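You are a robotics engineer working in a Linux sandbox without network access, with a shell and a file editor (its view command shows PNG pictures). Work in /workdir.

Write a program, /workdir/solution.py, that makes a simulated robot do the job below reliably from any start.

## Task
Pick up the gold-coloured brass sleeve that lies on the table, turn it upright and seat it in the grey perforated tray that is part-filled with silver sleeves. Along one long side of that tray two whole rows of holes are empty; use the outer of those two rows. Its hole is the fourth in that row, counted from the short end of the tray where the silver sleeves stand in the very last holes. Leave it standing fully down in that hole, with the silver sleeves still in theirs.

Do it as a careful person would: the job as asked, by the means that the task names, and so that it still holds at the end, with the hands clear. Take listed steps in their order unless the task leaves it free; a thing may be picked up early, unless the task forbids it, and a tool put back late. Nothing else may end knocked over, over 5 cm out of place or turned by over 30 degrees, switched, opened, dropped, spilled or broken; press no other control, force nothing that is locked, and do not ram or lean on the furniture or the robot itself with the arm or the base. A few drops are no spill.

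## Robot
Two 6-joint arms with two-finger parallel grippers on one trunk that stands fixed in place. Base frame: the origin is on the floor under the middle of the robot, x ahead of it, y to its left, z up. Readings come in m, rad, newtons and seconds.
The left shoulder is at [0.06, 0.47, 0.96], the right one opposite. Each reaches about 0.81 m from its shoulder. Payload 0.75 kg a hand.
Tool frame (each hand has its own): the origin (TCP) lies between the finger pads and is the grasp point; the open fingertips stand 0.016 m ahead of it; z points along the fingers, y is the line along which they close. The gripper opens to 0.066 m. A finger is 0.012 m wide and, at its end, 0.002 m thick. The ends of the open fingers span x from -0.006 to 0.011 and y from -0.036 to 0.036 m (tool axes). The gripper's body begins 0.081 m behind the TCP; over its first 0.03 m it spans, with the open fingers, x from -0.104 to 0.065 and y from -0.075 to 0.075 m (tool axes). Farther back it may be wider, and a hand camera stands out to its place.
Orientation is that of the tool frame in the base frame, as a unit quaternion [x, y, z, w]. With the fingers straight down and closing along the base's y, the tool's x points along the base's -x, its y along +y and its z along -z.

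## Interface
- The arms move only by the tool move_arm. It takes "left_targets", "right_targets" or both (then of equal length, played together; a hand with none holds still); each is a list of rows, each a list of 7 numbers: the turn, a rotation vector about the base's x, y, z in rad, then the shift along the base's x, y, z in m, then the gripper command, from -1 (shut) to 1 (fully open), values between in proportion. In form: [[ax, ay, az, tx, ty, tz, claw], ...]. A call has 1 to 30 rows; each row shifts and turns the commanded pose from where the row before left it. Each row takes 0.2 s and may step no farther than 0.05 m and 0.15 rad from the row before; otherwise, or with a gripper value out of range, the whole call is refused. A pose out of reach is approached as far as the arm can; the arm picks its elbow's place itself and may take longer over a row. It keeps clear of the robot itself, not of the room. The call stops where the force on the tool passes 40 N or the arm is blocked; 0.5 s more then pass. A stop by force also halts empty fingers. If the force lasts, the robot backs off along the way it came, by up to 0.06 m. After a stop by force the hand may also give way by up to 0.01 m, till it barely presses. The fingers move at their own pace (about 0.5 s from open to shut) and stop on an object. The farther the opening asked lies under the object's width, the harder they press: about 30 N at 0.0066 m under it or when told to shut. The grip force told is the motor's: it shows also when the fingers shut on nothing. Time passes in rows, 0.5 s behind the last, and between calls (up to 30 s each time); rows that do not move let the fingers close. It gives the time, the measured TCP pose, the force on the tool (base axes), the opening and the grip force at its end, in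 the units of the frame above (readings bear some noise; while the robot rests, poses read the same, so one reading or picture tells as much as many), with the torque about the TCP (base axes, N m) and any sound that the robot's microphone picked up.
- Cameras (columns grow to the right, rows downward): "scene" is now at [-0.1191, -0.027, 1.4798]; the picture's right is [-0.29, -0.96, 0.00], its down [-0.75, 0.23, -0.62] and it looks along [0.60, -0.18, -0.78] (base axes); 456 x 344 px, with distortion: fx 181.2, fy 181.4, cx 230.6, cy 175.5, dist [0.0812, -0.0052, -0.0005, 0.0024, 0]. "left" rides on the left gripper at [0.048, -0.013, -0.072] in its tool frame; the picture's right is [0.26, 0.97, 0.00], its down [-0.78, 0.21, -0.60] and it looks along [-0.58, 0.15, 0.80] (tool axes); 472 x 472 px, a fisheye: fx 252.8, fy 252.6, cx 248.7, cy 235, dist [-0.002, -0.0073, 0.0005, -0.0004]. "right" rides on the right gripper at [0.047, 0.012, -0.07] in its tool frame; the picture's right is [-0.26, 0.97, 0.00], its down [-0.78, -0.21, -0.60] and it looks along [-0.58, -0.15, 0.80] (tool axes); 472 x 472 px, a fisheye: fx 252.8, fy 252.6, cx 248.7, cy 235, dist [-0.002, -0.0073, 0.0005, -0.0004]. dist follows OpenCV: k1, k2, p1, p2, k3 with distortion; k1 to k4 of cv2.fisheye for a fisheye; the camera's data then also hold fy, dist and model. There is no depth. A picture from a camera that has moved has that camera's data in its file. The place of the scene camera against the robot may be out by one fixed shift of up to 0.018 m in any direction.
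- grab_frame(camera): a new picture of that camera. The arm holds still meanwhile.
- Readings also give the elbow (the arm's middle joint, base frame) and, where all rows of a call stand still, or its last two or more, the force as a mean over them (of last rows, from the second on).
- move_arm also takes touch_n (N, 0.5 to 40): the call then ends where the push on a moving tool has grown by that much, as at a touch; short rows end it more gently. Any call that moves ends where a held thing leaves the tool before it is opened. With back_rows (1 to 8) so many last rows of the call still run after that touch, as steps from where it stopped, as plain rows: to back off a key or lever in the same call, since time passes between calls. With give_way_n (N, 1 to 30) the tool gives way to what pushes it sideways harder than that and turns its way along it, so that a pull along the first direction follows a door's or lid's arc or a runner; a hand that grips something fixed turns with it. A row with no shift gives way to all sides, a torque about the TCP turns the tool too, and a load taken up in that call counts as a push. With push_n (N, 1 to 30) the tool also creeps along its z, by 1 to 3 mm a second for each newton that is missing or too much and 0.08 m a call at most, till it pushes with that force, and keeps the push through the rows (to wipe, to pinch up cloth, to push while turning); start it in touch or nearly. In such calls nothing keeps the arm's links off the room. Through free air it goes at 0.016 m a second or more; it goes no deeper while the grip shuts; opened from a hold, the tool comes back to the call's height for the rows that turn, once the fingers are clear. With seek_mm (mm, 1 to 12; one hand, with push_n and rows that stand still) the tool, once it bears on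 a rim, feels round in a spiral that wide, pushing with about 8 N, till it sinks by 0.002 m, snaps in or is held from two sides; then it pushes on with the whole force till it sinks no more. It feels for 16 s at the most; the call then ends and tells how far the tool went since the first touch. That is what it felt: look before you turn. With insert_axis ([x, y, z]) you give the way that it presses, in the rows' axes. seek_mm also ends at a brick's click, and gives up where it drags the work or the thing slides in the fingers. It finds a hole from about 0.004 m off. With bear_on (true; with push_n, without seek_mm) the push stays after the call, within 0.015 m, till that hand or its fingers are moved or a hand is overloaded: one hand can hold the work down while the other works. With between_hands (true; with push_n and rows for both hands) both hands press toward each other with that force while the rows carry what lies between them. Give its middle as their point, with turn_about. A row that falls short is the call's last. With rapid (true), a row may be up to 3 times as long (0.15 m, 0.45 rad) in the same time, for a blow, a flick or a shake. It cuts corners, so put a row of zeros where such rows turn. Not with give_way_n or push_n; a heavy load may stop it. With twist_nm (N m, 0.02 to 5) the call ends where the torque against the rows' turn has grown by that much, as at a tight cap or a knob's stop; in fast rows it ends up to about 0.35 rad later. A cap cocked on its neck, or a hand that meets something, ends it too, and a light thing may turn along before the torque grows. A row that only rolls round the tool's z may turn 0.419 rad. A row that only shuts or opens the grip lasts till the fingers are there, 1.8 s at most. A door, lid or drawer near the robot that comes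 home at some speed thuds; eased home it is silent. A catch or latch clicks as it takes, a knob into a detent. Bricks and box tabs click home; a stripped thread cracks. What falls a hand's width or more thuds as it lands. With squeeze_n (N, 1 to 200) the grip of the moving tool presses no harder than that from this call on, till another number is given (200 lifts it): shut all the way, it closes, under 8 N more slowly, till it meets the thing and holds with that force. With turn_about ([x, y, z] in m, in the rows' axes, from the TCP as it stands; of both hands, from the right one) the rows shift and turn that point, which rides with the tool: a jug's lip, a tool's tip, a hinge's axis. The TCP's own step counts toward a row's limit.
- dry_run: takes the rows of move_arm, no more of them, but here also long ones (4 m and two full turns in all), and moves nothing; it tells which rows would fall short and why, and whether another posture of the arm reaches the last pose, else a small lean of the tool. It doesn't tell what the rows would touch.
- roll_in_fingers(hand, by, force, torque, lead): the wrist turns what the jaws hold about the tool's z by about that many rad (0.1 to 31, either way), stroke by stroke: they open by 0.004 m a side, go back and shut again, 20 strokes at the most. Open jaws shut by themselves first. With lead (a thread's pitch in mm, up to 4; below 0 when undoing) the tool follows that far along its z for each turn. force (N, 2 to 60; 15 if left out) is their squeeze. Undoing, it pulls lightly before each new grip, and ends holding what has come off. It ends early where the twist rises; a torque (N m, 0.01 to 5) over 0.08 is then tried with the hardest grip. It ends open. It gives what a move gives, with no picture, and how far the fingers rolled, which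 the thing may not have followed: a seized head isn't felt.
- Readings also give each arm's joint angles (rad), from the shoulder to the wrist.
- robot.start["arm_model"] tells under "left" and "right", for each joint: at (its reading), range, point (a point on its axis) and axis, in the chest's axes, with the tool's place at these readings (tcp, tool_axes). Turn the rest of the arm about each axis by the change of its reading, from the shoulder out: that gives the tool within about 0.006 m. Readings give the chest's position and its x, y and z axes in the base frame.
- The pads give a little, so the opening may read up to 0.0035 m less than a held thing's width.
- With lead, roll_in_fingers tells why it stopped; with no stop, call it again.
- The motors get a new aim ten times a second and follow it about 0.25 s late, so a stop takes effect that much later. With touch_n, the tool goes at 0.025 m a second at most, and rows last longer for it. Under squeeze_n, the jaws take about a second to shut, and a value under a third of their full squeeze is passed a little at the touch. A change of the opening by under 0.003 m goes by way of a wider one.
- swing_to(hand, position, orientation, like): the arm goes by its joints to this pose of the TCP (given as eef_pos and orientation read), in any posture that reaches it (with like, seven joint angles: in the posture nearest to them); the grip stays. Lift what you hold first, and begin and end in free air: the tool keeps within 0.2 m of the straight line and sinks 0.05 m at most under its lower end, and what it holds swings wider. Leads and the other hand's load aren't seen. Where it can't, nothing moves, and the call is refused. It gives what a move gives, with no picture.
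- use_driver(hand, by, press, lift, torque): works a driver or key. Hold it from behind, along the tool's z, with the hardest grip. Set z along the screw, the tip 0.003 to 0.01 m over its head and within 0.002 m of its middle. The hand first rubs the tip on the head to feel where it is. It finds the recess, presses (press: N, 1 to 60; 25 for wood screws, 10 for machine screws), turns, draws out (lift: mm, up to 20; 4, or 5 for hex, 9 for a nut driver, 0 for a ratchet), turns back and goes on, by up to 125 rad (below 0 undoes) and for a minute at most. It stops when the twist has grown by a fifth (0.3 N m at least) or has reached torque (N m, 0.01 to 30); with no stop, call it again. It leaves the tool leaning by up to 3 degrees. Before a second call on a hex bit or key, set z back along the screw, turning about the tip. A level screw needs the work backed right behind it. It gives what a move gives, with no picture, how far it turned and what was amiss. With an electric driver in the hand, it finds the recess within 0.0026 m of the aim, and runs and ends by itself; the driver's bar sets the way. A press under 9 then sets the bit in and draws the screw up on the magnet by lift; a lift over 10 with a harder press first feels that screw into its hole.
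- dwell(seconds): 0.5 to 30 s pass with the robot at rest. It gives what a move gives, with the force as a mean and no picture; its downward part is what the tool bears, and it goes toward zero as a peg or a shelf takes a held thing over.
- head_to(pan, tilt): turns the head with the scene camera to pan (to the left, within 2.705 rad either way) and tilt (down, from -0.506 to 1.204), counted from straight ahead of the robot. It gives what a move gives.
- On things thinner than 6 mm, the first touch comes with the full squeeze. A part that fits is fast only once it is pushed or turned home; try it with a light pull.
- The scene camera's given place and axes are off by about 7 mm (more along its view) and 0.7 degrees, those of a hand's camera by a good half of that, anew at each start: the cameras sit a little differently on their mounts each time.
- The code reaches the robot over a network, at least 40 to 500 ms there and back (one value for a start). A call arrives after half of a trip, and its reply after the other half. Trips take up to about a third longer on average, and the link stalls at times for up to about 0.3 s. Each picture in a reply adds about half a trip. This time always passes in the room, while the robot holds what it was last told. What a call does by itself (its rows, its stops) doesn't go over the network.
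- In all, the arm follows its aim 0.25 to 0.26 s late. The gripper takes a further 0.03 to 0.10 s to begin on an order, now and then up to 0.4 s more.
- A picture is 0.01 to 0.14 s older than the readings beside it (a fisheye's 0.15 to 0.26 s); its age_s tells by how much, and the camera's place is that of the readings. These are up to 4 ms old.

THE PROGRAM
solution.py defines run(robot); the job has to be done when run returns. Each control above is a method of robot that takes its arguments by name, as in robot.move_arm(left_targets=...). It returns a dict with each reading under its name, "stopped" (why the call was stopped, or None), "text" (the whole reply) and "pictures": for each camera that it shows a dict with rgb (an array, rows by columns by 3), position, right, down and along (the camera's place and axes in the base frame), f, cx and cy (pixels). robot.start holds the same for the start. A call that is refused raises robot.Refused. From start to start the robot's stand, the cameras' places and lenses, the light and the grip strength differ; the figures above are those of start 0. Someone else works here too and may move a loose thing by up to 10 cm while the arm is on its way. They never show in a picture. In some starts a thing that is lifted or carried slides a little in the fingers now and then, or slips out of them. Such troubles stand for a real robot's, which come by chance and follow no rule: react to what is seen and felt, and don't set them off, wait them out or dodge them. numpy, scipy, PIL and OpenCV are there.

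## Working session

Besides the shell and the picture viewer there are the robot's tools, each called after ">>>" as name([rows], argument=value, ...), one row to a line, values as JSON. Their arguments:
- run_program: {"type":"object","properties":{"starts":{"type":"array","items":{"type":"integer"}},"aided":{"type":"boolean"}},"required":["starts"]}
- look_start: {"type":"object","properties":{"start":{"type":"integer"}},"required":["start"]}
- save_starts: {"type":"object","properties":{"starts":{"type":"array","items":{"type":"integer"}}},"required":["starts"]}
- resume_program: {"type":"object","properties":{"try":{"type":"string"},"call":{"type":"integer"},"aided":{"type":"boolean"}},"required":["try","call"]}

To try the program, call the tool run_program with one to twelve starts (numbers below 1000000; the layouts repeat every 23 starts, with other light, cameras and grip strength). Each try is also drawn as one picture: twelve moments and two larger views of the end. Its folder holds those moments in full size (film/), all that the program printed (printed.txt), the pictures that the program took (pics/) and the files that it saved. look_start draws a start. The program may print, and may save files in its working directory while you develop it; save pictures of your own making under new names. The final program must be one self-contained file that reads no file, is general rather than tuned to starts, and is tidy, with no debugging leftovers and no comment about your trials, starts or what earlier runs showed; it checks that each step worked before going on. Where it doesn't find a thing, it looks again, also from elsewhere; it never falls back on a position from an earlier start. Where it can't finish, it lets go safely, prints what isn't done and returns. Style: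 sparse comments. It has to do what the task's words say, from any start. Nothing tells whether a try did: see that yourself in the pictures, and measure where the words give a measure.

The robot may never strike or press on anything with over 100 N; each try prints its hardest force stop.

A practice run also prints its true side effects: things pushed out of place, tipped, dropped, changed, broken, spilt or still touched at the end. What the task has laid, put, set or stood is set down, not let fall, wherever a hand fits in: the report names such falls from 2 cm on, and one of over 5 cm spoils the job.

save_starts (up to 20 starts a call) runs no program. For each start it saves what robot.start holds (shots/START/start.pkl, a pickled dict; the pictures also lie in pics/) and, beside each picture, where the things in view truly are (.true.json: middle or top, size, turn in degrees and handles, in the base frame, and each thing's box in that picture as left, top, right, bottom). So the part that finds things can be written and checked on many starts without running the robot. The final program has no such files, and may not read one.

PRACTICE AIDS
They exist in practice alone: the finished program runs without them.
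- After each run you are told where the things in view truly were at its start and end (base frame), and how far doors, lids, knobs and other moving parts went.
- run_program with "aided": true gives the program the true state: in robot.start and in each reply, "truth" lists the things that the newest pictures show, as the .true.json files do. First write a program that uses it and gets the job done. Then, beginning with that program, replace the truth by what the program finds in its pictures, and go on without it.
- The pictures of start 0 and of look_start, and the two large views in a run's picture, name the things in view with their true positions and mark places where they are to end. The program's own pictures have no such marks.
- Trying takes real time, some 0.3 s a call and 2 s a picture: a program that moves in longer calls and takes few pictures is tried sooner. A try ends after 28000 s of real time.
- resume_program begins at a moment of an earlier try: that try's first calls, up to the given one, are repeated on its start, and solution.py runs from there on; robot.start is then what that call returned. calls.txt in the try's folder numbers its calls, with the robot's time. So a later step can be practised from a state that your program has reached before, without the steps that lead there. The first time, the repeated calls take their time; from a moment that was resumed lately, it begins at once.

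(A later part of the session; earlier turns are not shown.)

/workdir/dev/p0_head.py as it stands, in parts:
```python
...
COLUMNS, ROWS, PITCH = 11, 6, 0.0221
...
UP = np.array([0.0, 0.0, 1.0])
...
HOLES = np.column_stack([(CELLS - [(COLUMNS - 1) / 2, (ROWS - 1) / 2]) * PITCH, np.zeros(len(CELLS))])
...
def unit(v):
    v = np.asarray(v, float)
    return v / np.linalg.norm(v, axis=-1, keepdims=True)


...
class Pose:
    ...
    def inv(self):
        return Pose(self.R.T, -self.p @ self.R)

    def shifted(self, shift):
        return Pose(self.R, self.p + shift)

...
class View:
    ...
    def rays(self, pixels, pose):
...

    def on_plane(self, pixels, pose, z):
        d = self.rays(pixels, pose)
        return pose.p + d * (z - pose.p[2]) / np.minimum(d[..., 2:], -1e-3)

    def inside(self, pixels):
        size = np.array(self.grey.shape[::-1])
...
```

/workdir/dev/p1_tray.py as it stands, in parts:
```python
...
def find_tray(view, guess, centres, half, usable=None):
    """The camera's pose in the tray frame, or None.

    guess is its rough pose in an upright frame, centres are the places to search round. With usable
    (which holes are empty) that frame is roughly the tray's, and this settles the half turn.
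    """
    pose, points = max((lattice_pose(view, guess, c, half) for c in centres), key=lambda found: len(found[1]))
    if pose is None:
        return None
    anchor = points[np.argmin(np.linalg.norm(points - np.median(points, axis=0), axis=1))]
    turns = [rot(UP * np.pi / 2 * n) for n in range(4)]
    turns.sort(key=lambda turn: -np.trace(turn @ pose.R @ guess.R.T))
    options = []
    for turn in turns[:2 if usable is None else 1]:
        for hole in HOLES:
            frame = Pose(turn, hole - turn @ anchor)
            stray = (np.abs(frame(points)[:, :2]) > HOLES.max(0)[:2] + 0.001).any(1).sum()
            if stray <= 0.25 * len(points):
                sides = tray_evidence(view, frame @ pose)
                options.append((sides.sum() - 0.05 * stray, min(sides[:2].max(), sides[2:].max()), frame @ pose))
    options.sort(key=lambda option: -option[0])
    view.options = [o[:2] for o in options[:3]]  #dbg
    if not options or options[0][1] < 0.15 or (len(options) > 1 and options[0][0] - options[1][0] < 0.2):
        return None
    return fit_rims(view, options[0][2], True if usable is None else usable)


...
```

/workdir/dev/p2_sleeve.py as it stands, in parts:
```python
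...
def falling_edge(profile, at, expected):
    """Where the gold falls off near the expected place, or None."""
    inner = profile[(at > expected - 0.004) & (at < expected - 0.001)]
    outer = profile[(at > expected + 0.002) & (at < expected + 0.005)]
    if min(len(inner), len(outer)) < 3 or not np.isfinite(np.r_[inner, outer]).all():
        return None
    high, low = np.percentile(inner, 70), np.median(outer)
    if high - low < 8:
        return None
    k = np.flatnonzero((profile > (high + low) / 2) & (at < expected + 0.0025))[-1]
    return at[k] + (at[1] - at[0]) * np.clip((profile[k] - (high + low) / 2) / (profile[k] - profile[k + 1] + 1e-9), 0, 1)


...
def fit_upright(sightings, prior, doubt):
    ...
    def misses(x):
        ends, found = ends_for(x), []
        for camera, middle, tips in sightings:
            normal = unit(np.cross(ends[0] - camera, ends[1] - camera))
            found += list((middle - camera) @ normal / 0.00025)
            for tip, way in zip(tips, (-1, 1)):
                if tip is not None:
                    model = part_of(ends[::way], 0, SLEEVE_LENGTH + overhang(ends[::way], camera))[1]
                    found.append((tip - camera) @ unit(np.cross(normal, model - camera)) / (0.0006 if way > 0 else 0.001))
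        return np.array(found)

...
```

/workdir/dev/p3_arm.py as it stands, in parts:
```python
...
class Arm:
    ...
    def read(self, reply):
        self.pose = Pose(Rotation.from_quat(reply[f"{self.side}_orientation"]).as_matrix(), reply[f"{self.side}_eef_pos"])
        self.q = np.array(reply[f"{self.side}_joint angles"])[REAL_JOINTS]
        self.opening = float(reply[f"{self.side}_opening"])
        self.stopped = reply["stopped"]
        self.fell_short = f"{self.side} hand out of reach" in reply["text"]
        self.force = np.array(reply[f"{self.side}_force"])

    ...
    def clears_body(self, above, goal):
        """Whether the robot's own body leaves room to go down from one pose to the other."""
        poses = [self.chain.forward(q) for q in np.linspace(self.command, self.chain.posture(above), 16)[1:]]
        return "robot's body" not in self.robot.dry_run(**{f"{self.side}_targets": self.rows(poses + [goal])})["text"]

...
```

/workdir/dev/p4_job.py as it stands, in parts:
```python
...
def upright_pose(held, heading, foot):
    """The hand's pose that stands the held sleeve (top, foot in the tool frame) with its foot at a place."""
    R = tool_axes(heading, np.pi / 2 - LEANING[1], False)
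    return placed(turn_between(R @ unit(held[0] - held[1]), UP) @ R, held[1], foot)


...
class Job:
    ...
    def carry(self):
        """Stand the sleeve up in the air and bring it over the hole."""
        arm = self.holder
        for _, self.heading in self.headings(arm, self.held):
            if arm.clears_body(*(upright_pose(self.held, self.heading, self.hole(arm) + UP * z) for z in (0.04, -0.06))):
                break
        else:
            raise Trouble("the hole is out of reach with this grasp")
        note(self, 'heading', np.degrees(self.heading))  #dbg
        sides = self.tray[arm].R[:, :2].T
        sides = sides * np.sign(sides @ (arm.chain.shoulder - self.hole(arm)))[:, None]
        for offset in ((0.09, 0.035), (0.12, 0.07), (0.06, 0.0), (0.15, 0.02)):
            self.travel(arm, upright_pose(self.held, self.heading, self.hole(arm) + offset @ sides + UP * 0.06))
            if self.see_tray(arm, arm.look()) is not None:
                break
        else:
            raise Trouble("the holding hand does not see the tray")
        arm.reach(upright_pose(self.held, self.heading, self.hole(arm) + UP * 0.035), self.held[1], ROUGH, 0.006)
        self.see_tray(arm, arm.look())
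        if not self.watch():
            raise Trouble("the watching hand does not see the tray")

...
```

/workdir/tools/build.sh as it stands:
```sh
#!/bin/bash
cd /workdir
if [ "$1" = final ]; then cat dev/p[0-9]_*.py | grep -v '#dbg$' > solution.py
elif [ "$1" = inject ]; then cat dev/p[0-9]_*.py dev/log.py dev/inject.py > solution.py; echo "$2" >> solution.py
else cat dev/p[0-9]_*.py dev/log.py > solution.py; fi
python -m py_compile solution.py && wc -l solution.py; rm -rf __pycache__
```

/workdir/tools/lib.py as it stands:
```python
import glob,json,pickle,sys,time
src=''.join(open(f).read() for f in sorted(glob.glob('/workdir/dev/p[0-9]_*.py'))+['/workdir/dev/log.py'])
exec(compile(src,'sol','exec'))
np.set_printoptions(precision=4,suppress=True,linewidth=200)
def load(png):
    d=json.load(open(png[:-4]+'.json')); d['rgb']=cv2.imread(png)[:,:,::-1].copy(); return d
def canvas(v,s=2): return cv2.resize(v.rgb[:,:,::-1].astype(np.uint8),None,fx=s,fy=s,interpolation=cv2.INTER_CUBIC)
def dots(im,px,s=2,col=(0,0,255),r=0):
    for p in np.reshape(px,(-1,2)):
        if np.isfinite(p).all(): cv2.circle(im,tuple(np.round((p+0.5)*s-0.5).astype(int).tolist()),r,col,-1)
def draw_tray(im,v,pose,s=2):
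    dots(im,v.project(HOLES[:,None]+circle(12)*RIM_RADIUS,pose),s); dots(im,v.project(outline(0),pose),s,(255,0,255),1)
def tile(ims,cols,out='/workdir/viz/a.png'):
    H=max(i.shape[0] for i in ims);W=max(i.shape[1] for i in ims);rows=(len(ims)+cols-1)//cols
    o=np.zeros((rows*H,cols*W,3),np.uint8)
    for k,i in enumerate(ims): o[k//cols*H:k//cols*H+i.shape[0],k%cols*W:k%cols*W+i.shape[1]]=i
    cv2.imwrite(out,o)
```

```bash
cd /workdir && python3 - <<'E'
def sub(f,a,b):
    s=open(f).read(); assert s.count(a)==1,(f,a,s.count(a)); open(f,'w').write(s.replace(a,b))
f='dev/p1_tray.py'
sub(f,'''    options = []
    for turn in turns[:2 if usable is None else 1]:
        for hole in HOLES:
''','''    off_guess = np.linalg.norm((HOLES - guess(pose.inv()(anchor)))[:, :2], axis=1)
    surprises = np.minimum(off_guess / (2 * PITCH), 1.0) ** 2 * (0.0 if usable is None else 0.3)
    options = []
    for turn in turns[:2 if usable is None else 1]:
        for hole, surprise in zip(HOLES, surprises):
''')
sub(f,'''                options.append((sides.sum() - 0.05 * stray, min(sides[:2].max(), sides[2:].max()), frame @ pose))
''','''                score = sides.sum() - 0.05 * stray - surprise
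                options.append((score, min(sides[:2].max(), sides[2:].max()), frame @ pose))
''')
sub(f,"that frame is roughly the tray's, and this settles the half turn.","that frame is roughly the tray's, which settles the half turn and close calls.")
E
python3 /tmp/t4.py | cut -c1-170
```

```text
012_start10 43:E4.2 45:E0.3 51:E0.6 55:E0.4 
     64:NONE best  near 
012_start11 40:E1.5 42:E0.1 46:E0.3 50:E0.3 57:E0.1
012_start12 50:E1.5 52:E0.2 56:E0.6 62:E2.1 74:E0.3
012_start13 43:E1.0 45:E2.3 51:E2.1 57:r0.6 
     70:NONE best (0.65,0.00,s84,88,x5/13)(0.63,0.04,s18,22,x6/13)(0.55,0.00,s40,44,x6/13) near (0.50,0.12,s5,0,x7/13)
012_start14 42:E0.7 44:E0.3 50:E0.7 56:E0.4 67:E1.4
012_start4 43:E2.1 45:E0.1 50:E2.1 56:r0.4 
     59:NONE best (0.68,0.09,s19,21,x1/9)(0.62,0.01,s99,110,x0/9)(0.60,0.02,s39,43,x1/9) near (0.59,0.05,s4,2,x1/9)
012_start8 42:E6.1 44:E0.2 50:E1.7 55:E1.2 67:E1.3
012_start9 40:E0.9 42:E0.2 48:E0.3 54:E0.6 64:E0.8
013_start15 120:E4.7 122:E0.1 127:E0.6 130:E2.2 
     142:NONE best  near 
013_start16 79:E3.0 81:E0.2 87:E0.8 93:E0.4 105:E0.8
013_start17 91:E2.9 93:E0.1 97:E2.7 103:E0.7 107:E0.2
013_start18 189:E1.4 191:E1.3 195:E0.7 200:E0.5 209:E1.0
013_start19 40:E0.1 42:E0.1 46:E14.2 
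     50:NONE best  near  54:E1.2
014_start15 40:E5.0 44:E0.4 49:E0.4 55:E1.8 61:E0.1
014_start18 37:E1.6 41:E0.2 43:E0.1 47:E54.4 
     51:NONE best  near 
014_start20 73:E8.4 77:E0.8 83:E2.2 89:E1.1 93:E2.0
014_start21 91:E7.3 95:E0.3 101:E1.2 105:E1.4 117:E0.3
015_start1022 43:E4.6 47:E0.5 53:E1.1 57:E0.5 
     65:NONE best  near 
015_start2047 38:E9.2 42:E0.2 48:E1.4 54:E0.9 64:E1.1
015_start3101 42:E2.9 46:E0.4 50:E0.4 53:E0.5 65:E0.3
015_start4444 40:E5.1 44:E0.1 48:E1.4 52:E0.8 59:E1.4
015_start5210 41:E8.3 45:E0.0 48:E0.6 54:E0.4 
     66:NONE best  near 
015_start6006 41:E2.8 45:E0.1 51:E0.6 55:E0.2 61:r0.9
015_start7389 36:E0.6 40:E0.6 45:r0.5 49:r0.4 61:E1.3
015_start8123 41:E2.0 45:E0.2 51:r1.4 57:E0.9 
     65:NONE best  near 
016_start15 94:E6.4 98:E0.4 104:E0.8 110:E1.9 126:E1.0
016_start16 88:E2.1 92:E0.1 98:E1.0 104:E0.4 108:E0.2
016_start17 93:E4.6 97:E0.4 103:E0.9 109:E0.4 121:E0.5
016_start18 92:E4.5 96:E0.3 102:E1.0 108:E0.4 119:r0.6
016_start20 85:E4.9 89:E0.2 95:r1.3 
     99:NONE best (0.71,0.00,s63,68,x4/18)(0.70,0.09,s2,3,x7/18)(0.66,0.02,s84,90,x5/18) near (0.70,0.09,s2,3,x7/18) 
     111:NONE best  near 
016_start21 98:E4.6 102:E0.1 107:E0.8 
     112:NONE best (0.70,0.23,s4,1,x8/17)(0.64,0.00,s19,22,x6/17)(0.63,0.01,s81,89,x6/17) near (0.70,0.23,s4,1,x8/17) 127:E3.5
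017_start0 40:E10.0 44:E0.2 50:E1.1 56:E0.8 60:E0.6
017_start1 43:E2.2 47:E0.1 53:E1.1 59:E0.4 
     67:NONE best  near 
017_start2 38:E5.7 42:E0.0 48:E0.3 54:E1.1 57:E0.2
017_start3 42:E2.2 46:E0.2 52:E0.5 56:E0.9 62:E1.1
017_start4 40:E2.1 44:E0.2 50:E0.8 53:E0.3 
     60:NONE best (0.73,0.06,s20,24,x6/12)(0.71,0.20,s2,3,x7/12)(0.69,0.00,s43,46,x6/12) near (0.71,0.20,s2,3,x7/12)
017_start5 36:E12.3 40:E0.2 47:E2.7 50:E1.5 60:E2.5
017_start6 119:E1.5 123:E0.4 129:E0.5 135:E0.4 138:E0.3
017_start7 43:E3.5 47:E0.4 52:E2.2 58:E0.7 
     70:NONE best  near 
```

```bash
cd /workdir && tools/build.sh final && grep -n "dbg\|note(\|Log(\|pickle\|open(\|truth\|print(" solution.py; awk 'length>120{print FILENAME":"FNR": "length}' solution.py; python3 - <<'E'
import ast,collections
src=open('solution.py').read(); t=ast.parse(src)
loads=collections.Counter(n.id for n in ast.walk(t) if isinstance(n,ast.Name) and isinstance(n.ctx,ast.Load))
attrs=collections.Counter(n.attr for n in ast.walk(t) if isinstance(n,ast.Attribute) and isinstance(n.ctx,ast.Load))
for n in ast.walk(t):
    if isinstance(n,(ast.FunctionDef,ast.ClassDef)) and not loads[n.name] and not attrs[n.name] and not n.name.startswith('__'): print('unused def',n.name)
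    if isinstance(n,ast.Attribute) and isinstance(n.ctx,ast.Store) and not attrs[n.attr]: print('unused attr',n.attr,n.lineno)
    if isinstance(n,(ast.Import,ast.ImportFrom)):
        for a in n.names:
            if not loads[a.asname or a.name]: print('unused import',a.name)
    if isinstance(n,ast.FunctionDef):
        l={m.id for m in ast.walk(n) if isinstance(m,ast.Name) and isinstance(m.ctx,ast.Load)}
        for m in ast.walk(n):
            if isinstance(m,ast.Name) and isinstance(m.ctx,ast.Store) and m.id not in l and m.id!='_': print('unused local',n.name,m.id)
        for a in n.args.args:
            if a.arg not in l and a.arg!='self': print('unused arg',n.name,a.arg)
for n in t.body:
    if isinstance(n,ast.Assign):
        for m in ast.walk(n):
            if isinstance(m,ast.Name) and isinstance(m.ctx,ast.Store) and not loads[m.id]: print('unused global',m.id)
import builtins
stores={n.id for n in ast.walk(t) if isinstance(n,ast.Name) and isinstance(n.ctx,ast.Store)}|{n.name for n in ast.walk(t) if isinstance(n,(ast.FunctionDef,ast.ClassDef))}|{a.arg for a in ast.walk(t) if isinstance(a,ast.arg)}|{a.asname or a.name for n in ast.walk(t) if isinstance(n,(ast.Import,ast.ImportFrom)) for a in n.names}
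print('undefined',[k for k in loads if k not in stores and not hasattr(builtins,k)])
E
grep -n "#" solution.py | grep -v -- "-----"
```

```text
1255 solution.py
1242:            print("Trouble:", trouble)
1253:    print("The brass sleeve is seated." if seated else "Not done: the brass sleeve is not seated in its hole.")
1255:        print("Not done: the hands could not be drawn clear.")
solution.py:442: 122
solution.py:522: 122
solution.py:636: 122
solution.py:1121: 121
unused def run
unused def on_plane
undefined ['trouble']
19:# Tray frame: origin in the middle of the top face, x along the rows, z up.
537:# Outlines of the gripper's body and of its half-open fingers, tool frame.
543:# A joint sticks until its command leads it by about PLAY, then lands within about JITTER (rad).
706:        # The shoulder's play is taken up by degrees on the way down, where too much would be a blow.
754:STANDING = SLEEVE_LENGTH - HOLE_DEPTH    # height of a seated sleeve over the tray
755:GRIP = np.array([0.001, 0.0, 0.0125])    # where the sleeve's axis crosses the fingers, tool frame
757:# A leaning grasp lets a roll of the hand stand the sleeve up; a steep one serves only to lay it down better.
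759:# Views of the tray: the camera's place along it, before it and above it, and the hand's lean.
761:# Views of the hole: the angle to the holding hand, and the camera's distance and height.
763:# Weights of a pose's errors: shifts along x, y, z, then turns about them in metres a radian.
798:        # Each arm's readings err in their own way, so each has its own idea of where the tray is:
799:        # levelled for planning moves, and as last sighted for foretelling the next picture.
803:        # Where the sleeve lies now if that is known, and where it has lain; tray frame.
```

```bash
cd /workdir && python3 - <<'E'
def sub(f,a,b):
    s=open(f).read(); assert s.count(a)==1,(f,a,s.count(a)); open(f,'w').write(s.replace(a,b))
sub('dev/p0_head.py','''    def on_plane(self, pixels, pose, z):
        d = self.rays(pixels, pose)
        return pose.p + d * (z - pose.p[2]) / np.minimum(d[..., 2:], -1e-3)

''','')
f='dev/p2_sleeve.py'
sub(f,'''    k = np.flatnonzero((profile > (high + low) / 2) & (at < expected + 0.0025))[-1]
    return at[k] + (at[1] - at[0]) * np.clip((profile[k] - (high + low) / 2) / (profile[k] - profile[k + 1] + 1e-9), 0, 1)
''','''    half = (high + low) / 2
    k = np.flatnonzero((profile > half) & (at < expected + 0.0025))[-1]
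    return at[k] + (at[1] - at[0]) * np.clip((profile[k] - half) / (profile[k] - profile[k + 1] + 1e-9), 0, 1)
''')
sub(f,'''                    found.append((tip - camera) @ unit(np.cross(normal, model - camera)) / (0.0006 if way > 0 else 0.001))
''','''                    found.append((tip - camera) @ unit(np.cross(normal, model - camera)) / spread)
''')
sub(f,"            for tip, way in zip(tips, (-1, 1)):\n","            for tip, way, spread in zip(tips, (-1, 1), (0.001, 0.0006)):\n")
sub('dev/p3_arm.py','''        self.pose = Pose(Rotation.from_quat(reply[f"{self.side}_orientation"]).as_matrix(), reply[f"{self.side}_eef_pos"])
''','''        axes = Rotation.from_quat(reply[f"{self.side}_orientation"]).as_matrix()
        self.pose = Pose(axes, reply[f"{self.side}_eef_pos"])
''')
sub('dev/p4_job.py','''            if arm.clears_body(*(upright_pose(self.held, self.heading, self.hole(arm) + UP * z) for z in (0.04, -0.06))):
''','''            above = upright_pose(self.held, self.heading, self.hole(arm) + UP * 0.04)
            if arm.clears_body(above, above.shifted(-0.1 * UP)):
''')
E
tools/build.sh final; awk 'length>120{print FILENAME":"FNR": "length}' solution.py; cp solution.py old/final_a.py; md5sum solution.py
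```

```text
1254 solution.py
c6ae3d4797b976ae242451c29cc4151b  solution.py
```

>>> run_program(starts=[10437,23518,31906,47265,58113,69742,70381,84659,91027,105834,218476,333901])

```text
start 10437: the program ran to its end; ended at 120 s after 94 calls; force stops 0; side effects: none; picture: runs/018_start10437/film.png
truly, at the start (base frame, m): brass sleeve middle [0.388, 0.149, 0.784], turned -90.0 degrees; front row tray hole top [0.365, -0.144, 0.782], turned -90.0 degrees; metal sleeve middle [0.409, -0.144, 0.814], turned 25.0 degrees; metal sleeve middle [0.409, -0.122, 0.814], turned 2.0 degrees; metal sleeve middle [0.409, -0.167, 0.814], turned 48.0 degrees; metal sleeve middle [0.409, -0.1, 0.814], turned -21.0 degrees; metal sleeve middle [0.409, -0.078, 0.814], turned -44.0 degrees; metal sleeve middle [0.431, -0.144, 0.814], turned -174.0 degrees; metal sleeve middle [0.431, -0.122, 0.814], turned 163.0 degrees; metal sleeve middle [0.431, -0.167, 0.814], turned -151.0 degrees; metal sleeve middle [0.409, -0.211, 0.814], turned 71.0 degrees; metal sleeve middle [0.409, -0.056, 0.814], turned -67.0 degrees; metal sleeve middle [0.431, -0.189, 0.814], turned -128.0 degrees; metal sleeve middle [0.431, -0.078, 0.814], turned 140.0 degrees; metal sleeve middle [0.453, -0.144, 0.814], turned 56.0 degrees; metal sleeve middle [0.453, -0.122, 0.814], turned 33.0 degrees
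truly, at the end (base frame, m): brass sleeve middle [0.365, -0.146, 0.814], turned -4.0 degrees; front row tray hole top [0.365, -0.144, 0.782], turned -90.0 degrees; metal sleeve middle [0.409, -0.211, 0.814], turned 71.0 degrees; metal sleeve middle [0.431, -0.211, 0.814], turned -105.0 degrees; metal sleeve middle [0.431, -0.189, 0.814], turned -128.0 degrees; metal sleeve middle [0.453, -0.211, 0.814], turned 125.0 degrees; metal sleeve middle [0.409, -0.167, 0.814], turned 48.0 degrees; metal sleeve middle [0.453, -0.189, 0.814], turned 102.0 degrees; metal sleeve middle [0.431, -0.167, 0.814], turned -151.0 degrees; metal sleeve middle [0.409, -0.144, 0.814], turned 25.0 degrees; metal sleeve middle [0.453, -0.167, 0.814], turned 79.0 degrees; metal sleeve middle [0.431, -0.144, 0.814], turned -174.0 degrees; metal sleeve middle [0.409, -0.122, 0.814], turned 2.0 degrees; metal sleeve middle [0.453, -0.144, 0.814], turned 56.0 degrees; metal sleeve middle [0.431, -0.122, 0.814], turned 163.0 degrees; metal sleeve middle [0.409, -0.1, 0.814], turned -21.0 degrees
The brass sleeve is seated.

start 23518: the program ran to its end; ended at 128 s after 91 calls; force stops 0; side effects: none; picture: runs/018_start23518/film.png
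truly, at the start (base frame, m): brass sleeve middle [0.438, 0.099, 0.784], turned -90.0 degrees; front row tray hole top [0.415, -0.194, 0.782], turned -90.0 degrees; metal sleeve middle [0.459, -0.261, 0.814], turned 71.0 degrees; metal sleeve middle [0.481, -0.261, 0.814], turned -105.0 degrees; metal sleeve middle [0.459, -0.217, 0.814], turned 48.0 degrees; metal sleeve middle [0.481, -0.239, 0.814], turned -128.0 degrees; metal sleeve middle [0.481, -0.217, 0.814], turned -151.0 degrees; metal sleeve middle [0.503, -0.261, 0.814], turned 125.0 degrees; metal sleeve middle [0.459, -0.194, 0.814], turned 25.0 degrees; metal sleeve middle [0.503, -0.239, 0.814], turned 102.0 degrees; metal sleeve middle [0.481, -0.194, 0.814], turned -174.0 degrees; metal sleeve middle [0.503, -0.217, 0.814], turned 79.0 degrees; metal sleeve middle [0.459, -0.172, 0.814], turned 2.0 degrees; metal sleeve middle [0.481, -0.172, 0.814], turned 163.0 degrees; metal sleeve middle [0.459, -0.15, 0.814], turned -21.0 degrees; metal sleeve middle [0.459, -0.128, 0.814], turned -44.0 degrees
truly, at the end (base frame, m): brass sleeve middle [0.416, -0.195, 0.814], turned 31.0 degrees; front row tray hole top [0.415, -0.194, 0.782], turned -90.0 degrees; metal sleeve middle [0.459, -0.261, 0.814], turned 71.0 degrees; metal sleeve middle [0.481, -0.261, 0.814], turned -105.0 degrees; metal sleeve middle [0.459, -0.217, 0.814], turned 48.0 degrees; metal sleeve middle [0.481, -0.239, 0.814], turned -128.0 degrees; metal sleeve middle [0.459, -0.194, 0.814], turned 25.0 degrees; metal sleeve middle [0.481, -0.217, 0.814], turned -151.0 degrees; metal sleeve middle [0.503, -0.261, 0.814], turned 125.0 degrees; metal sleeve middle [0.503, -0.239, 0.814], turned 102.0 degrees; metal sleeve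 middle [0.459, -0.172, 0.814], turned 2.0 degrees; metal sleeve middle [0.481, -0.194, 0.814], turned -174.0 degrees; metal sleeve middle [0.503, -0.217, 0.814], turned 79.0 degrees; metal sleeve middle [0.481, -0.172, 0.814], turned 163.0 degrees; metal sleeve middle [0.459, -0.15, 0.814], turned -21.0 degrees; metal sleeve middle [0.503, -0.194, 0.814], turned 56.0 degrees
The brass sleeve is seated.

start 31906: the program ran to its end; ended at 99 s after 84 calls; force stops 0; side effects: none; picture: runs/018_start31906/film.png
truly, at the start (base frame, m): brass sleeve middle [0.388, 0.149, 0.784], turned -90.0 degrees; front row tray hole top [0.365, -0.144, 0.782], turned -90.0 degrees; metal sleeve middle [0.409, -0.144, 0.814], turned 25.0 degrees; metal sleeve middle [0.409, -0.122, 0.814], turned 2.0 degrees; metal sleeve middle [0.409, -0.167, 0.814], turned 48.0 degrees; metal sleeve middle [0.431, -0.144, 0.814], turned -174.0 degrees; metal sleeve middle [0.431, -0.122, 0.814], turned 163.0 degrees; metal sleeve middle [0.409, -0.1, 0.814], turned -21.0 degrees; metal sleeve middle [0.431, -0.167, 0.814], turned -151.0 degrees; metal sleeve middle [0.453, -0.144, 0.814], turned 56.0 degrees; metal sleeve middle [0.453, -0.122, 0.814], turned 33.0 degrees; metal sleeve middle [0.431, -0.189, 0.814], turned -128.0 degrees; metal sleeve middle [0.409, -0.078, 0.814], turned -44.0 degrees; metal sleeve middle [0.453, -0.167, 0.814], turned 79.0 degrees; metal sleeve middle [0.453, -0.1, 0.814], turned 10.0 degrees; metal sleeve middle [0.431, -0.078, 0.814], turned 140.0 degrees
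truly, at the end (base frame, m): brass sleeve middle [0.364, -0.146, 0.814], turned 33.0 degrees; front row tray hole top [0.365, -0.144, 0.782], turned -90.0 degrees; metal sleeve middle [0.409, -0.211, 0.814], turned 71.0 degrees; metal sleeve middle [0.431, -0.211, 0.814], turned -105.0 degrees; metal sleeve middle [0.431, -0.189, 0.814], turned -128.0 degrees; metal sleeve middle [0.453, -0.211, 0.814], turned 125.0 degrees; metal sleeve middle [0.409, -0.167, 0.814], turned 48.0 degrees; metal sleeve middle [0.453, -0.189, 0.814], turned 102.0 degrees; metal sleeve middle [0.431, -0.167, 0.814], turned -151.0 degrees; metal sleeve middle [0.409, -0.144, 0.814], turned 25.0 degrees; metal sleeve middle [0.453, -0.167, 0.814], turned 79.0 degrees; metal sleeve middle [0.431, -0.144, 0.814], turned -174.0 degrees; metal sleeve middle [0.409, -0.122, 0.814], turned 2.0 degrees; metal sleeve middle [0.453, -0.144, 0.814], turned 56.0 degrees; metal sleeve middle [0.431, -0.122, 0.814], turned 163.0 degrees; metal sleeve middle [0.409, -0.1, 0.814], turned -21.0 degrees
The brass sleeve is seated.

start 47265: the program ran to its end; ended at 113 s after 100 calls; force stops 0; side effects: none; picture: runs/018_start47265/film.png
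truly, at the start (base frame, m): brass sleeve middle [0.438, 0.099, 0.784], turned -90.0 degrees; front row tray hole top [0.415, -0.194, 0.782], turned -90.0 degrees; metal sleeve middle [0.459, -0.15, 0.814], turned -21.0 degrees; metal sleeve middle [0.459, -0.172, 0.814], turned 2.0 degrees; metal sleeve middle [0.459, -0.128, 0.814], turned -44.0 degrees; metal sleeve middle [0.459, -0.194, 0.814], turned 25.0 degrees; metal sleeve middle [0.459, -0.106, 0.814], turned -67.0 degrees; metal sleeve middle [0.459, -0.217, 0.814], turned 48.0 degrees; metal sleeve middle [0.481, -0.172, 0.814], turned 163.0 degrees; metal sleeve middle [0.481, -0.128, 0.814], turned 140.0 degrees; metal sleeve middle [0.481, -0.194, 0.814], turned -174.0 degrees; metal sleeve middle [0.481, -0.106, 0.814], turned 117.0 degrees; metal sleeve middle [0.481, -0.217, 0.814], turned -151.0 degrees; metal sleeve middle [0.481, -0.084, 0.814], turned 94.0 degrees; part-filled sleeve tray middle [0.47, -0.15, 0.796], turned -90.0 degrees; metal sleeve middle [0.459, -0.261, 0.814], turned 71.0 degrees
truly, at the end (base frame, m): brass sleeve middle [0.414, -0.194, 0.814], turned 26.0 degrees; front row tray hole top [0.414, -0.193, 0.782], turned -90.0 degrees; metal sleeve middle [0.458, -0.26, 0.814], turned 71.0 degrees; metal sleeve middle [0.48, -0.26, 0.814], turned -105.0 degrees; metal sleeve middle [0.458, -0.216, 0.814], turned 48.0 degrees; metal sleeve middle [0.48, -0.238, 0.814], turned -128.0 degrees; metal sleeve middle [0.458, -0.193, 0.814], turned 25.0 degrees; metal sleeve middle [0.48, -0.216, 0.814], turned -151.0 degrees; metal sleeve middle [0.502, -0.26, 0.814], turned 125.0 degrees; metal sleeve middle [0.502, -0.238, 0.814], turned 102.0 degrees; metal sleeve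 middle [0.458, -0.171, 0.814], turned 2.0 degrees; metal sleeve middle [0.48, -0.194, 0.814], turned -174.0 degrees; metal sleeve middle [0.502, -0.216, 0.814], turned 79.0 degrees; metal sleeve middle [0.48, -0.171, 0.814], turned 163.0 degrees; metal sleeve middle [0.458, -0.149, 0.814], turned -21.0 degrees; metal sleeve middle [0.502, -0.194, 0.814], turned 56.0 degrees
The brass sleeve is seated.

start 58113: the program ran to its end; ended at 117 s after 109 calls; force stops 0; side effects: none; picture: runs/018_start58113/film.png
truly, at the start (base frame, m): brass sleeve middle [0.338, 0.149, 0.784], turned -90.0 degrees; front row tray hole top [0.315, -0.144, 0.782], turned -90.0 degrees; metal sleeve middle [0.381, -0.189, 0.814], turned -128.0 degrees; metal sleeve middle [0.359, -0.211, 0.814], turned 71.0 degrees; metal sleeve middle [0.381, -0.211, 0.814], turned -105.0 degrees; metal sleeve middle [0.359, -0.167, 0.814], turned 48.0 degrees; metal sleeve middle [0.381, -0.167, 0.814], turned -151.0 degrees; metal sleeve middle [0.403, -0.189, 0.814], turned 102.0 degrees; metal sleeve middle [0.403, -0.211, 0.814], turned 125.0 degrees; metal sleeve middle [0.403, -0.167, 0.814], turned 79.0 degrees; metal sleeve middle [0.359, -0.144, 0.814], turned 25.0 degrees; metal sleeve middle [0.381, -0.144, 0.814], turned -174.0 degrees; metal sleeve middle [0.403, -0.144, 0.814], turned 56.0 degrees; metal sleeve middle [0.359, -0.122, 0.814], turned 2.0 degrees; metal sleeve middle [0.381, -0.122, 0.814], turned 163.0 degrees; metal sleeve middle [0.403, -0.122, 0.814], turned 33.0 degrees
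truly, at the end (base frame, m): brass sleeve middle [0.314, -0.145, 0.814], turned 14.0 degrees; front row tray hole top [0.315, -0.144, 0.782], turned -90.0 degrees; metal sleeve middle [0.359, -0.211, 0.814], turned 71.0 degrees; metal sleeve middle [0.381, -0.211, 0.814], turned -105.0 degrees; metal sleeve middle [0.403, -0.211, 0.814], turned 125.0 degrees; metal sleeve middle [0.381, -0.189, 0.814], turned -128.0 degrees; metal sleeve middle [0.359, -0.167, 0.814], turned 48.0 degrees; metal sleeve middle [0.403, -0.189, 0.814], turned 102.0 degrees; metal sleeve middle [0.381, -0.167, 0.814], turned -151.0 degrees; metal sleeve middle [0.403, -0.167, 0.814], turned 79.0 degrees; metal sleeve middle [0.359, -0.144, 0.814], turned 25.0 degrees; metal sleeve middle [0.381, -0.144, 0.814], turned -174.0 degrees; metal sleeve middle [0.403, -0.144, 0.814], turned 56.0 degrees; metal sleeve middle [0.359, -0.122, 0.814], turned 2.0 degrees; metal sleeve middle [0.381, -0.122, 0.814], turned 163.0 degrees; metal sleeve middle [0.403, -0.122, 0.814], turned 33.0 degrees
The brass sleeve is seated.

start 69742: the program ran to its end; ended at 108 s after 88 calls; force stops 0; side effects: none; picture: runs/018_start69742/film.png
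truly, at the start (base frame, m): brass sleeve middle [0.438, 0.099, 0.784], turned -90.0 degrees; front row tray hole top [0.415, -0.194, 0.782], turned -90.0 degrees; metal sleeve middle [0.459, -0.194, 0.814], turned 25.0 degrees; metal sleeve middle [0.459, -0.217, 0.814], turned 48.0 degrees; metal sleeve middle [0.459, -0.172, 0.814], turned 2.0 degrees; metal sleeve middle [0.459, -0.15, 0.814], turned -21.0 degrees; metal sleeve middle [0.459, -0.261, 0.814], turned 71.0 degrees; metal sleeve middle [0.481, -0.194, 0.814], turned -174.0 degrees; metal sleeve middle [0.481, -0.217, 0.814], turned -151.0 degrees; metal sleeve middle [0.459, -0.128, 0.814], turned -44.0 degrees; metal sleeve middle [0.481, -0.172, 0.814], turned 163.0 degrees; metal sleeve middle [0.481, -0.239, 0.814], turned -128.0 degrees; metal sleeve middle [0.481, -0.261, 0.814], turned -105.0 degrees; metal sleeve middle [0.481, -0.128, 0.814], turned 140.0 degrees; metal sleeve middle [0.503, -0.194, 0.814], turned 56.0 degrees; metal sleeve middle [0.503, -0.217, 0.814], turned 79.0 degrees
truly, at the end (base frame, m): brass sleeve middle [0.414, -0.196, 0.814], turned 23.0 degrees; front row tray hole top [0.415, -0.194, 0.782], turned -90.0 degrees; metal sleeve middle [0.459, -0.261, 0.814], turned 71.0 degrees; metal sleeve middle [0.481, -0.261, 0.814], turned -105.0 degrees; metal sleeve middle [0.459, -0.217, 0.814], turned 48.0 degrees; metal sleeve middle [0.481, -0.239, 0.814], turned -128.0 degrees; metal sleeve middle [0.459, -0.194, 0.814], turned 25.0 degrees; metal sleeve middle [0.481, -0.217, 0.814], turned -151.0 degrees; metal sleeve middle [0.503, -0.261, 0.814], turned 125.0 degrees; metal sleeve middle [0.503, -0.239, 0.814], turned 102.0 degrees; metal sleeve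 middle [0.459, -0.172, 0.814], turned 2.0 degrees; metal sleeve middle [0.481, -0.194, 0.814], turned -174.0 degrees; metal sleeve middle [0.503, -0.217, 0.814], turned 79.0 degrees; metal sleeve middle [0.459, -0.15, 0.814], turned -21.0 degrees; metal sleeve middle [0.481, -0.172, 0.814], turned 163.0 degrees; metal sleeve middle [0.503, -0.194, 0.814], turned 56.0 degrees
The brass sleeve is seated.

start 70381: the program ran to its end; ended at 133 s after 88 calls; force stops 0; side effects: none; picture: runs/018_start70381/film.png
truly, at the start (base frame, m): brass sleeve middle [0.338, 0.149, 0.784], turned -90.0 degrees; front row tray hole top [0.315, -0.144, 0.782], turned -90.0 degrees; metal sleeve middle [0.359, -0.167, 0.814], turned 48.0 degrees; metal sleeve middle [0.359, -0.144, 0.814], turned 25.0 degrees; metal sleeve middle [0.359, -0.122, 0.814], turned 2.0 degrees; metal sleeve middle [0.359, -0.211, 0.814], turned 71.0 degrees; metal sleeve middle [0.381, -0.167, 0.814], turned -151.0 degrees; metal sleeve middle [0.381, -0.144, 0.814], turned -174.0 degrees; metal sleeve middle [0.381, -0.189, 0.814], turned -128.0 degrees; metal sleeve middle [0.359, -0.1, 0.814], turned -21.0 degrees; metal sleeve middle [0.381, -0.122, 0.814], turned 163.0 degrees; metal sleeve middle [0.381, -0.211, 0.814], turned -105.0 degrees; metal sleeve middle [0.403, -0.167, 0.814], turned 79.0 degrees; metal sleeve middle [0.403, -0.144, 0.814], turned 56.0 degrees; metal sleeve middle [0.403, -0.189, 0.814], turned 102.0 degrees; metal sleeve middle [0.359, -0.078, 0.814], turned -44.0 degrees
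truly, at the end (base frame, m): brass sleeve middle [0.315, -0.145, 0.814], turned 11.0 degrees; front row tray hole top [0.315, -0.144, 0.782], turned -90.0 degrees; metal sleeve middle [0.359, -0.211, 0.814], turned 71.0 degrees; metal sleeve middle [0.381, -0.211, 0.814], turned -105.0 degrees; metal sleeve middle [0.381, -0.189, 0.814], turned -128.0 degrees; metal sleeve middle [0.359, -0.167, 0.814], turned 48.0 degrees; metal sleeve middle [0.381, -0.167, 0.814], turned -151.0 degrees; metal sleeve middle [0.403, -0.167, 0.814], turned 79.0 degrees; metal sleeve middle [0.359, -0.144, 0.814], turned 25.0 degrees; metal sleeve middle [0.381, -0.144, 0.814], turned -174.0 degrees; metal sleeve middle [0.403, -0.144, 0.814], turned 56.0 degrees; metal sleeve middle [0.359, -0.122, 0.814], turned 2.0 degrees; metal sleeve middle [0.381, -0.122, 0.814], turned 163.0 degrees; metal sleeve middle [0.403, -0.122, 0.814], turned 33.0 degrees; metal sleeve middle [0.359, -0.1, 0.814], turned -21.0 degrees; metal sleeve middle [0.403, -0.1, 0.814], turned 10.0 degrees
The brass sleeve is seated.

start 84659: the program ran to its end; ended at 107 s after 84 calls; force stops 0; side effects: none; picture: runs/018_start84659/film.png
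truly, at the start (base frame, m): brass sleeve middle [0.388, 0.149, 0.784], turned -90.0 degrees; front row tray hole top [0.365, -0.144, 0.782], turned -90.0 degrees; metal sleeve middle [0.572, 0.176, 0.818], turned -50.0 degrees; metal sleeve middle [0.572, 0.14, 0.818], turned -10.0 degrees; metal sleeve middle [0.572, 0.212, 0.818], turned -90.0 degrees; metal sleeve middle [0.453, -0.011, 0.814], turned -82.0 degrees; metal sleeve middle [0.572, 0.104, 0.818], turned 30.0 degrees; metal sleeve middle [0.431, -0.034, 0.814], turned 94.0 degrees; metal sleeve middle [0.453, -0.034, 0.814], turned -59.0 degrees; metal sleeve middle [0.608, 0.176, 0.818], turned 150.0 degrees; metal sleeve middle [0.409, -0.1, 0.814], turned -21.0 degrees; metal sleeve middle [0.409, -0.078, 0.814], turned -44.0 degrees; metal sleeve middle [0.608, 0.212, 0.818], turned 110.0 degrees; metal sleeve middle [0.409, -0.122, 0.814], turned 2.0 degrees; metal sleeve middle [0.409, -0.056, 0.814], turned -67.0 degrees; sleeve rack middle [0.59, 0.14, 0.793], turned -90.0 degrees
truly, at the end (base frame, m): brass sleeve middle [0.365, -0.146, 0.814], turned 30.0 degrees; front row tray hole top [0.365, -0.144, 0.782], turned -90.0 degrees; metal sleeve middle [0.409, -0.211, 0.814], turned 71.0 degrees; metal sleeve middle [0.431, -0.211, 0.814], turned -105.0 degrees; metal sleeve middle [0.431, -0.189, 0.814], turned -128.0 degrees; metal sleeve middle [0.453, -0.211, 0.814], turned 125.0 degrees; metal sleeve middle [0.409, -0.166, 0.814], turned 48.0 degrees; metal sleeve middle [0.453, -0.189, 0.814], turned 102.0 degrees; metal sleeve middle [0.431, -0.167, 0.814], turned -151.0 degrees; metal sleeve middle [0.409, -0.144, 0.814], turned 25.0 degrees; metal sleeve middle [0.453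, -0.166, 0.814], turned 79.0 degrees; metal sleeve middle [0.431, -0.144, 0.814], turned -174.0 degrees; metal sleeve middle [0.409, -0.122, 0.814], turned 2.0 degrees; metal sleeve middle [0.453, -0.144, 0.814], turned 56.0 degrees; metal sleeve middle [0.431, -0.122, 0.814], turned 163.0 degrees; metal sleeve middle [0.409, -0.1, 0.814], turned -21.0 degrees
The brass sleeve is seated.

start 91027: the program ran to its end; ended at 161 s after 99 calls; force stops 0; side effects: none; picture: runs/018_start91027/film.png
truly, at the start (base frame, m): brass sleeve middle [0.388, 0.149, 0.784], turned -90.0 degrees; front row tray hole top [0.365, -0.144, 0.782], turned -90.0 degrees; metal sleeve middle [0.409, -0.167, 0.814], turned 48.0 degrees; metal sleeve middle [0.409, -0.144, 0.814], turned 25.0 degrees; metal sleeve middle [0.409, -0.211, 0.814], turned 71.0 degrees; metal sleeve middle [0.409, -0.122, 0.814], turned 2.0 degrees; metal sleeve middle [0.409, -0.1, 0.814], turned -21.0 degrees; metal sleeve middle [0.431, -0.167, 0.814], turned -151.0 degrees; metal sleeve middle [0.431, -0.189, 0.814], turned -128.0 degrees; metal sleeve middle [0.431, -0.144, 0.814], turned -174.0 degrees; metal sleeve middle [0.431, -0.211, 0.814], turned -105.0 degrees; metal sleeve middle [0.431, -0.122, 0.814], turned 163.0 degrees; metal sleeve middle [0.409, -0.078, 0.814], turned -44.0 degrees; metal sleeve middle [0.453, -0.167, 0.814], turned 79.0 degrees; metal sleeve middle [0.453, -0.189, 0.814], turned 102.0 degrees; metal sleeve middle [0.453, -0.144, 0.814], turned 56.0 degrees
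truly, at the end (base frame, m): brass sleeve middle [0.366, -0.145, 0.814], turned 34.0 degrees; front row tray hole top [0.365, -0.144, 0.782], turned -90.0 degrees; metal sleeve middle [0.409, -0.211, 0.814], turned 71.0 degrees; metal sleeve middle [0.431, -0.211, 0.814], turned -105.0 degrees; metal sleeve middle [0.431, -0.189, 0.814], turned -128.0 degrees; metal sleeve middle [0.453, -0.211, 0.814], turned 125.0 degrees; metal sleeve middle [0.409, -0.167, 0.814], turned 48.0 degrees; metal sleeve middle [0.453, -0.189, 0.814], turned 102.0 degrees; metal sleeve middle [0.431, -0.167, 0.814], turned -151.0 degrees; metal sleeve middle [0.409, -0.144, 0.814], turned 25.0 degrees; metal sleeve middle [0.453, -0.167, 0.814], turned 79.0 degrees; metal sleeve middle [0.431, -0.144, 0.814], turned -174.0 degrees; metal sleeve middle [0.409, -0.122, 0.814], turned 2.0 degrees; metal sleeve middle [0.453, -0.144, 0.814], turned 56.0 degrees; metal sleeve middle [0.431, -0.122, 0.814], turned 163.0 degrees; metal sleeve middle [0.409, -0.1, 0.814], turned -21.0 degrees
The brass sleeve is seated.

start 105834: the program ran to its end; ended at 117 s after 84 calls; force stops 0; side effects: none; picture: runs/018_start105834/film.png
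truly, at the start (base frame, m): brass sleeve middle [0.388, 0.149, 0.784], turned -90.0 degrees; front row tray hole top [0.365, -0.144, 0.782], turned -90.0 degrees; metal sleeve middle [0.409, -0.166, 0.814], turned 48.0 degrees; metal sleeve middle [0.409, -0.144, 0.814], turned 25.0 degrees; metal sleeve middle [0.431, -0.166, 0.814], turned -151.0 degrees; metal sleeve middle [0.409, -0.211, 0.814], turned 71.0 degrees; metal sleeve middle [0.431, -0.189, 0.814], turned -128.0 degrees; metal sleeve middle [0.409, -0.122, 0.814], turned 2.0 degrees; metal sleeve middle [0.431, -0.144, 0.814], turned -174.0 degrees; metal sleeve middle [0.431, -0.211, 0.814], turned -105.0 degrees; metal sleeve middle [0.431, -0.122, 0.814], turned 163.0 degrees; metal sleeve middle [0.453, -0.166, 0.814], turned 79.0 degrees; metal sleeve middle [0.453, -0.189, 0.814], turned 102.0 degrees; metal sleeve middle [0.409, -0.1, 0.814], turned -21.0 degrees; metal sleeve middle [0.453, -0.144, 0.814], turned 56.0 degrees; metal sleeve middle [0.453, -0.211, 0.814], turned 125.0 degrees
truly, at the end (base frame, m): brass sleeve middle [0.366, -0.145, 0.814], turned 28.0 degrees; front row tray hole top [0.365, -0.144, 0.782], turned -90.0 degrees; metal sleeve middle [0.409, -0.211, 0.814], turned 71.0 degrees; metal sleeve middle [0.431, -0.211, 0.814], turned -105.0 degrees; metal sleeve middle [0.431, -0.189, 0.814], turned -128.0 degrees; metal sleeve middle [0.453, -0.211, 0.814], turned 125.0 degrees; metal sleeve middle [0.409, -0.166, 0.814], turned 48.0 degrees; metal sleeve middle [0.453, -0.189, 0.814], turned 102.0 degrees; metal sleeve middle [0.431, -0.167, 0.814], turned -151.0 degrees; metal sleeve middle [0.409, -0.144, 0.814], turned 25.0 degrees; metal sleeve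 middle [0.453, -0.166, 0.814], turned 79.0 degrees; metal sleeve middle [0.431, -0.144, 0.814], turned -174.0 degrees; metal sleeve middle [0.409, -0.122, 0.814], turned 2.0 degrees; metal sleeve middle [0.453, -0.144, 0.814], turned 56.0 degrees; metal sleeve middle [0.431, -0.122, 0.814], turned 163.0 degrees; metal sleeve middle [0.409, -0.1, 0.814], turned -21.0 degrees
The brass sleeve is seated.

start 218476: the program ran to its end; ended at 104 s after 87 calls; force stops 0; side effects: none; picture: runs/018_start218476/film.png
truly, at the start (base frame, m): brass sleeve middle [0.388, 0.149, 0.784], turned -90.0 degrees; front row tray hole top [0.365, -0.144, 0.782], turned -90.0 degrees; metal sleeve middle [0.409, -0.144, 0.814], turned 25.0 degrees; metal sleeve middle [0.409, -0.122, 0.814], turned 2.0 degrees; metal sleeve middle [0.409, -0.166, 0.814], turned 48.0 degrees; metal sleeve middle [0.409, -0.1, 0.814], turned -21.0 degrees; metal sleeve middle [0.409, -0.078, 0.814], turned -44.0 degrees; metal sleeve middle [0.431, -0.144, 0.814], turned -174.0 degrees; metal sleeve middle [0.431, -0.122, 0.814], turned 163.0 degrees; metal sleeve middle [0.431, -0.166, 0.814], turned -151.0 degrees; metal sleeve middle [0.409, -0.211, 0.814], turned 71.0 degrees; metal sleeve middle [0.409, -0.056, 0.814], turned -67.0 degrees; metal sleeve middle [0.431, -0.189, 0.814], turned -128.0 degrees; metal sleeve middle [0.431, -0.078, 0.814], turned 140.0 degrees; metal sleeve middle [0.453, -0.144, 0.814], turned 56.0 degrees; metal sleeve middle [0.453, -0.122, 0.814], turned 33.0 degrees
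truly, at the end (base frame, m): brass sleeve middle [0.366, -0.145, 0.814], turned 30.0 degrees; front row tray hole top [0.365, -0.144, 0.782], turned -90.0 degrees; metal sleeve middle [0.409, -0.211, 0.814], turned 71.0 degrees; metal sleeve middle [0.431, -0.211, 0.814], turned -105.0 degrees; metal sleeve middle [0.431, -0.189, 0.814], turned -128.0 degrees; metal sleeve middle [0.453, -0.211, 0.814], turned 125.0 degrees; metal sleeve middle [0.409, -0.166, 0.814], turned 48.0 degrees; metal sleeve middle [0.453, -0.189, 0.814], turned 102.0 degrees; metal sleeve middle [0.431, -0.167, 0.814], turned -151.0 degrees; metal sleeve middle [0.409, -0.144, 0.814], turned 25.0 degrees; metal sleeve middle [0.453, -0.166, 0.814], turned 79.0 degrees; metal sleeve middle [0.431, -0.144, 0.814], turned -174.0 degrees; metal sleeve middle [0.409, -0.122, 0.814], turned 2.0 degrees; metal sleeve middle [0.453, -0.144, 0.814], turned 56.0 degrees; metal sleeve middle [0.431, -0.122, 0.814], turned 163.0 degrees; metal sleeve middle [0.409, -0.1, 0.814], turned -21.0 degrees
The brass sleeve is seated.

start 333901: the program ran to its end; ended at 132 s after 99 calls; force stops 0; side effects: none; picture: runs/018_start333901/film.png
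truly, at the start (base frame, m): brass sleeve middle [0.338, 0.149, 0.784], turned -90.0 degrees; front row tray hole top [0.315, -0.144, 0.782], turned -90.0 degrees; metal sleeve middle [0.359, -0.078, 0.814], turned -44.0 degrees; metal sleeve middle [0.359, -0.1, 0.814], turned -21.0 degrees; metal sleeve middle [0.359, -0.056, 0.814], turned -67.0 degrees; metal sleeve middle [0.359, -0.122, 0.814], turned 2.0 degrees; metal sleeve middle [0.359, -0.144, 0.814], turned 25.0 degrees; metal sleeve middle [0.381, -0.078, 0.814], turned 140.0 degrees; metal sleeve middle [0.381, -0.056, 0.814], turned 117.0 degrees; metal sleeve middle [0.381, -0.122, 0.814], turned 163.0 degrees; metal sleeve middle [0.381, -0.034, 0.814], turned 94.0 degrees; metal sleeve middle [0.359, -0.167, 0.814], turned 48.0 degrees; metal sleeve middle [0.381, -0.144, 0.814], turned -174.0 degrees; metal sleeve middle [0.403, -0.078, 0.814], turned -13.0 degrees; metal sleeve middle [0.403, -0.1, 0.814], turned 10.0 degrees; metal sleeve middle [0.403, -0.056, 0.814], turned -36.0 degrees
truly, at the end (base frame, m): brass sleeve middle [0.316, -0.144, 0.814], turned 51.0 degrees; front row tray hole top [0.315, -0.144, 0.782], turned -90.0 degrees; metal sleeve middle [0.359, -0.211, 0.814], turned 71.0 degrees; metal sleeve middle [0.381, -0.211, 0.814], turned -105.0 degrees; metal sleeve middle [0.381, -0.189, 0.814], turned -128.0 degrees; metal sleeve middle [0.359, -0.167, 0.814], turned 48.0 degrees; metal sleeve middle [0.403, -0.189, 0.814], turned 102.0 degrees; metal sleeve middle [0.381, -0.167, 0.814], turned -151.0 degrees; metal sleeve middle [0.403, -0.167, 0.814], turned 79.0 degrees; metal sleeve middle [0.359, -0.144, 0.814], turned 25.0 degrees; metal sleeve middle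 [0.381, -0.144, 0.814], turned -174.0 degrees; metal sleeve middle [0.403, -0.144, 0.814], turned 56.0 degrees; metal sleeve middle [0.359, -0.122, 0.814], turned 2.0 degrees; metal sleeve middle [0.381, -0.122, 0.814], turned 163.0 degrees; metal sleeve middle [0.403, -0.122, 0.814], turned 33.0 degrees; metal sleeve middle [0.359, -0.1, 0.814], turned -21.0 degrees
The brass sleeve is seated.
```

```bash
cd /workdir && ls runs/018_start58113/pics/*.png | tail -4; python3 - <<'E'
import cv2,glob,numpy as np
ims=[]
for s in ('58113','47265','10437'):
    f=sorted(glob.glob(f'runs/018_start{s}/pics/*right.png'))[-1]
    ims.append(cv2.resize(cv2.imread(f)[60:330,90:400],None,fx=1.6,fy=1.6,interpolation=cv2.INTER_CUBIC))
cv2.imwrite('viz/end.png',np.hstack(ims))
E
```

```text
runs/018_start58113/pics/095_right.png
runs/018_start58113/pics/096_left.png
runs/018_start58113/pics/115_left.png
runs/018_start58113/pics/116_right.png
```

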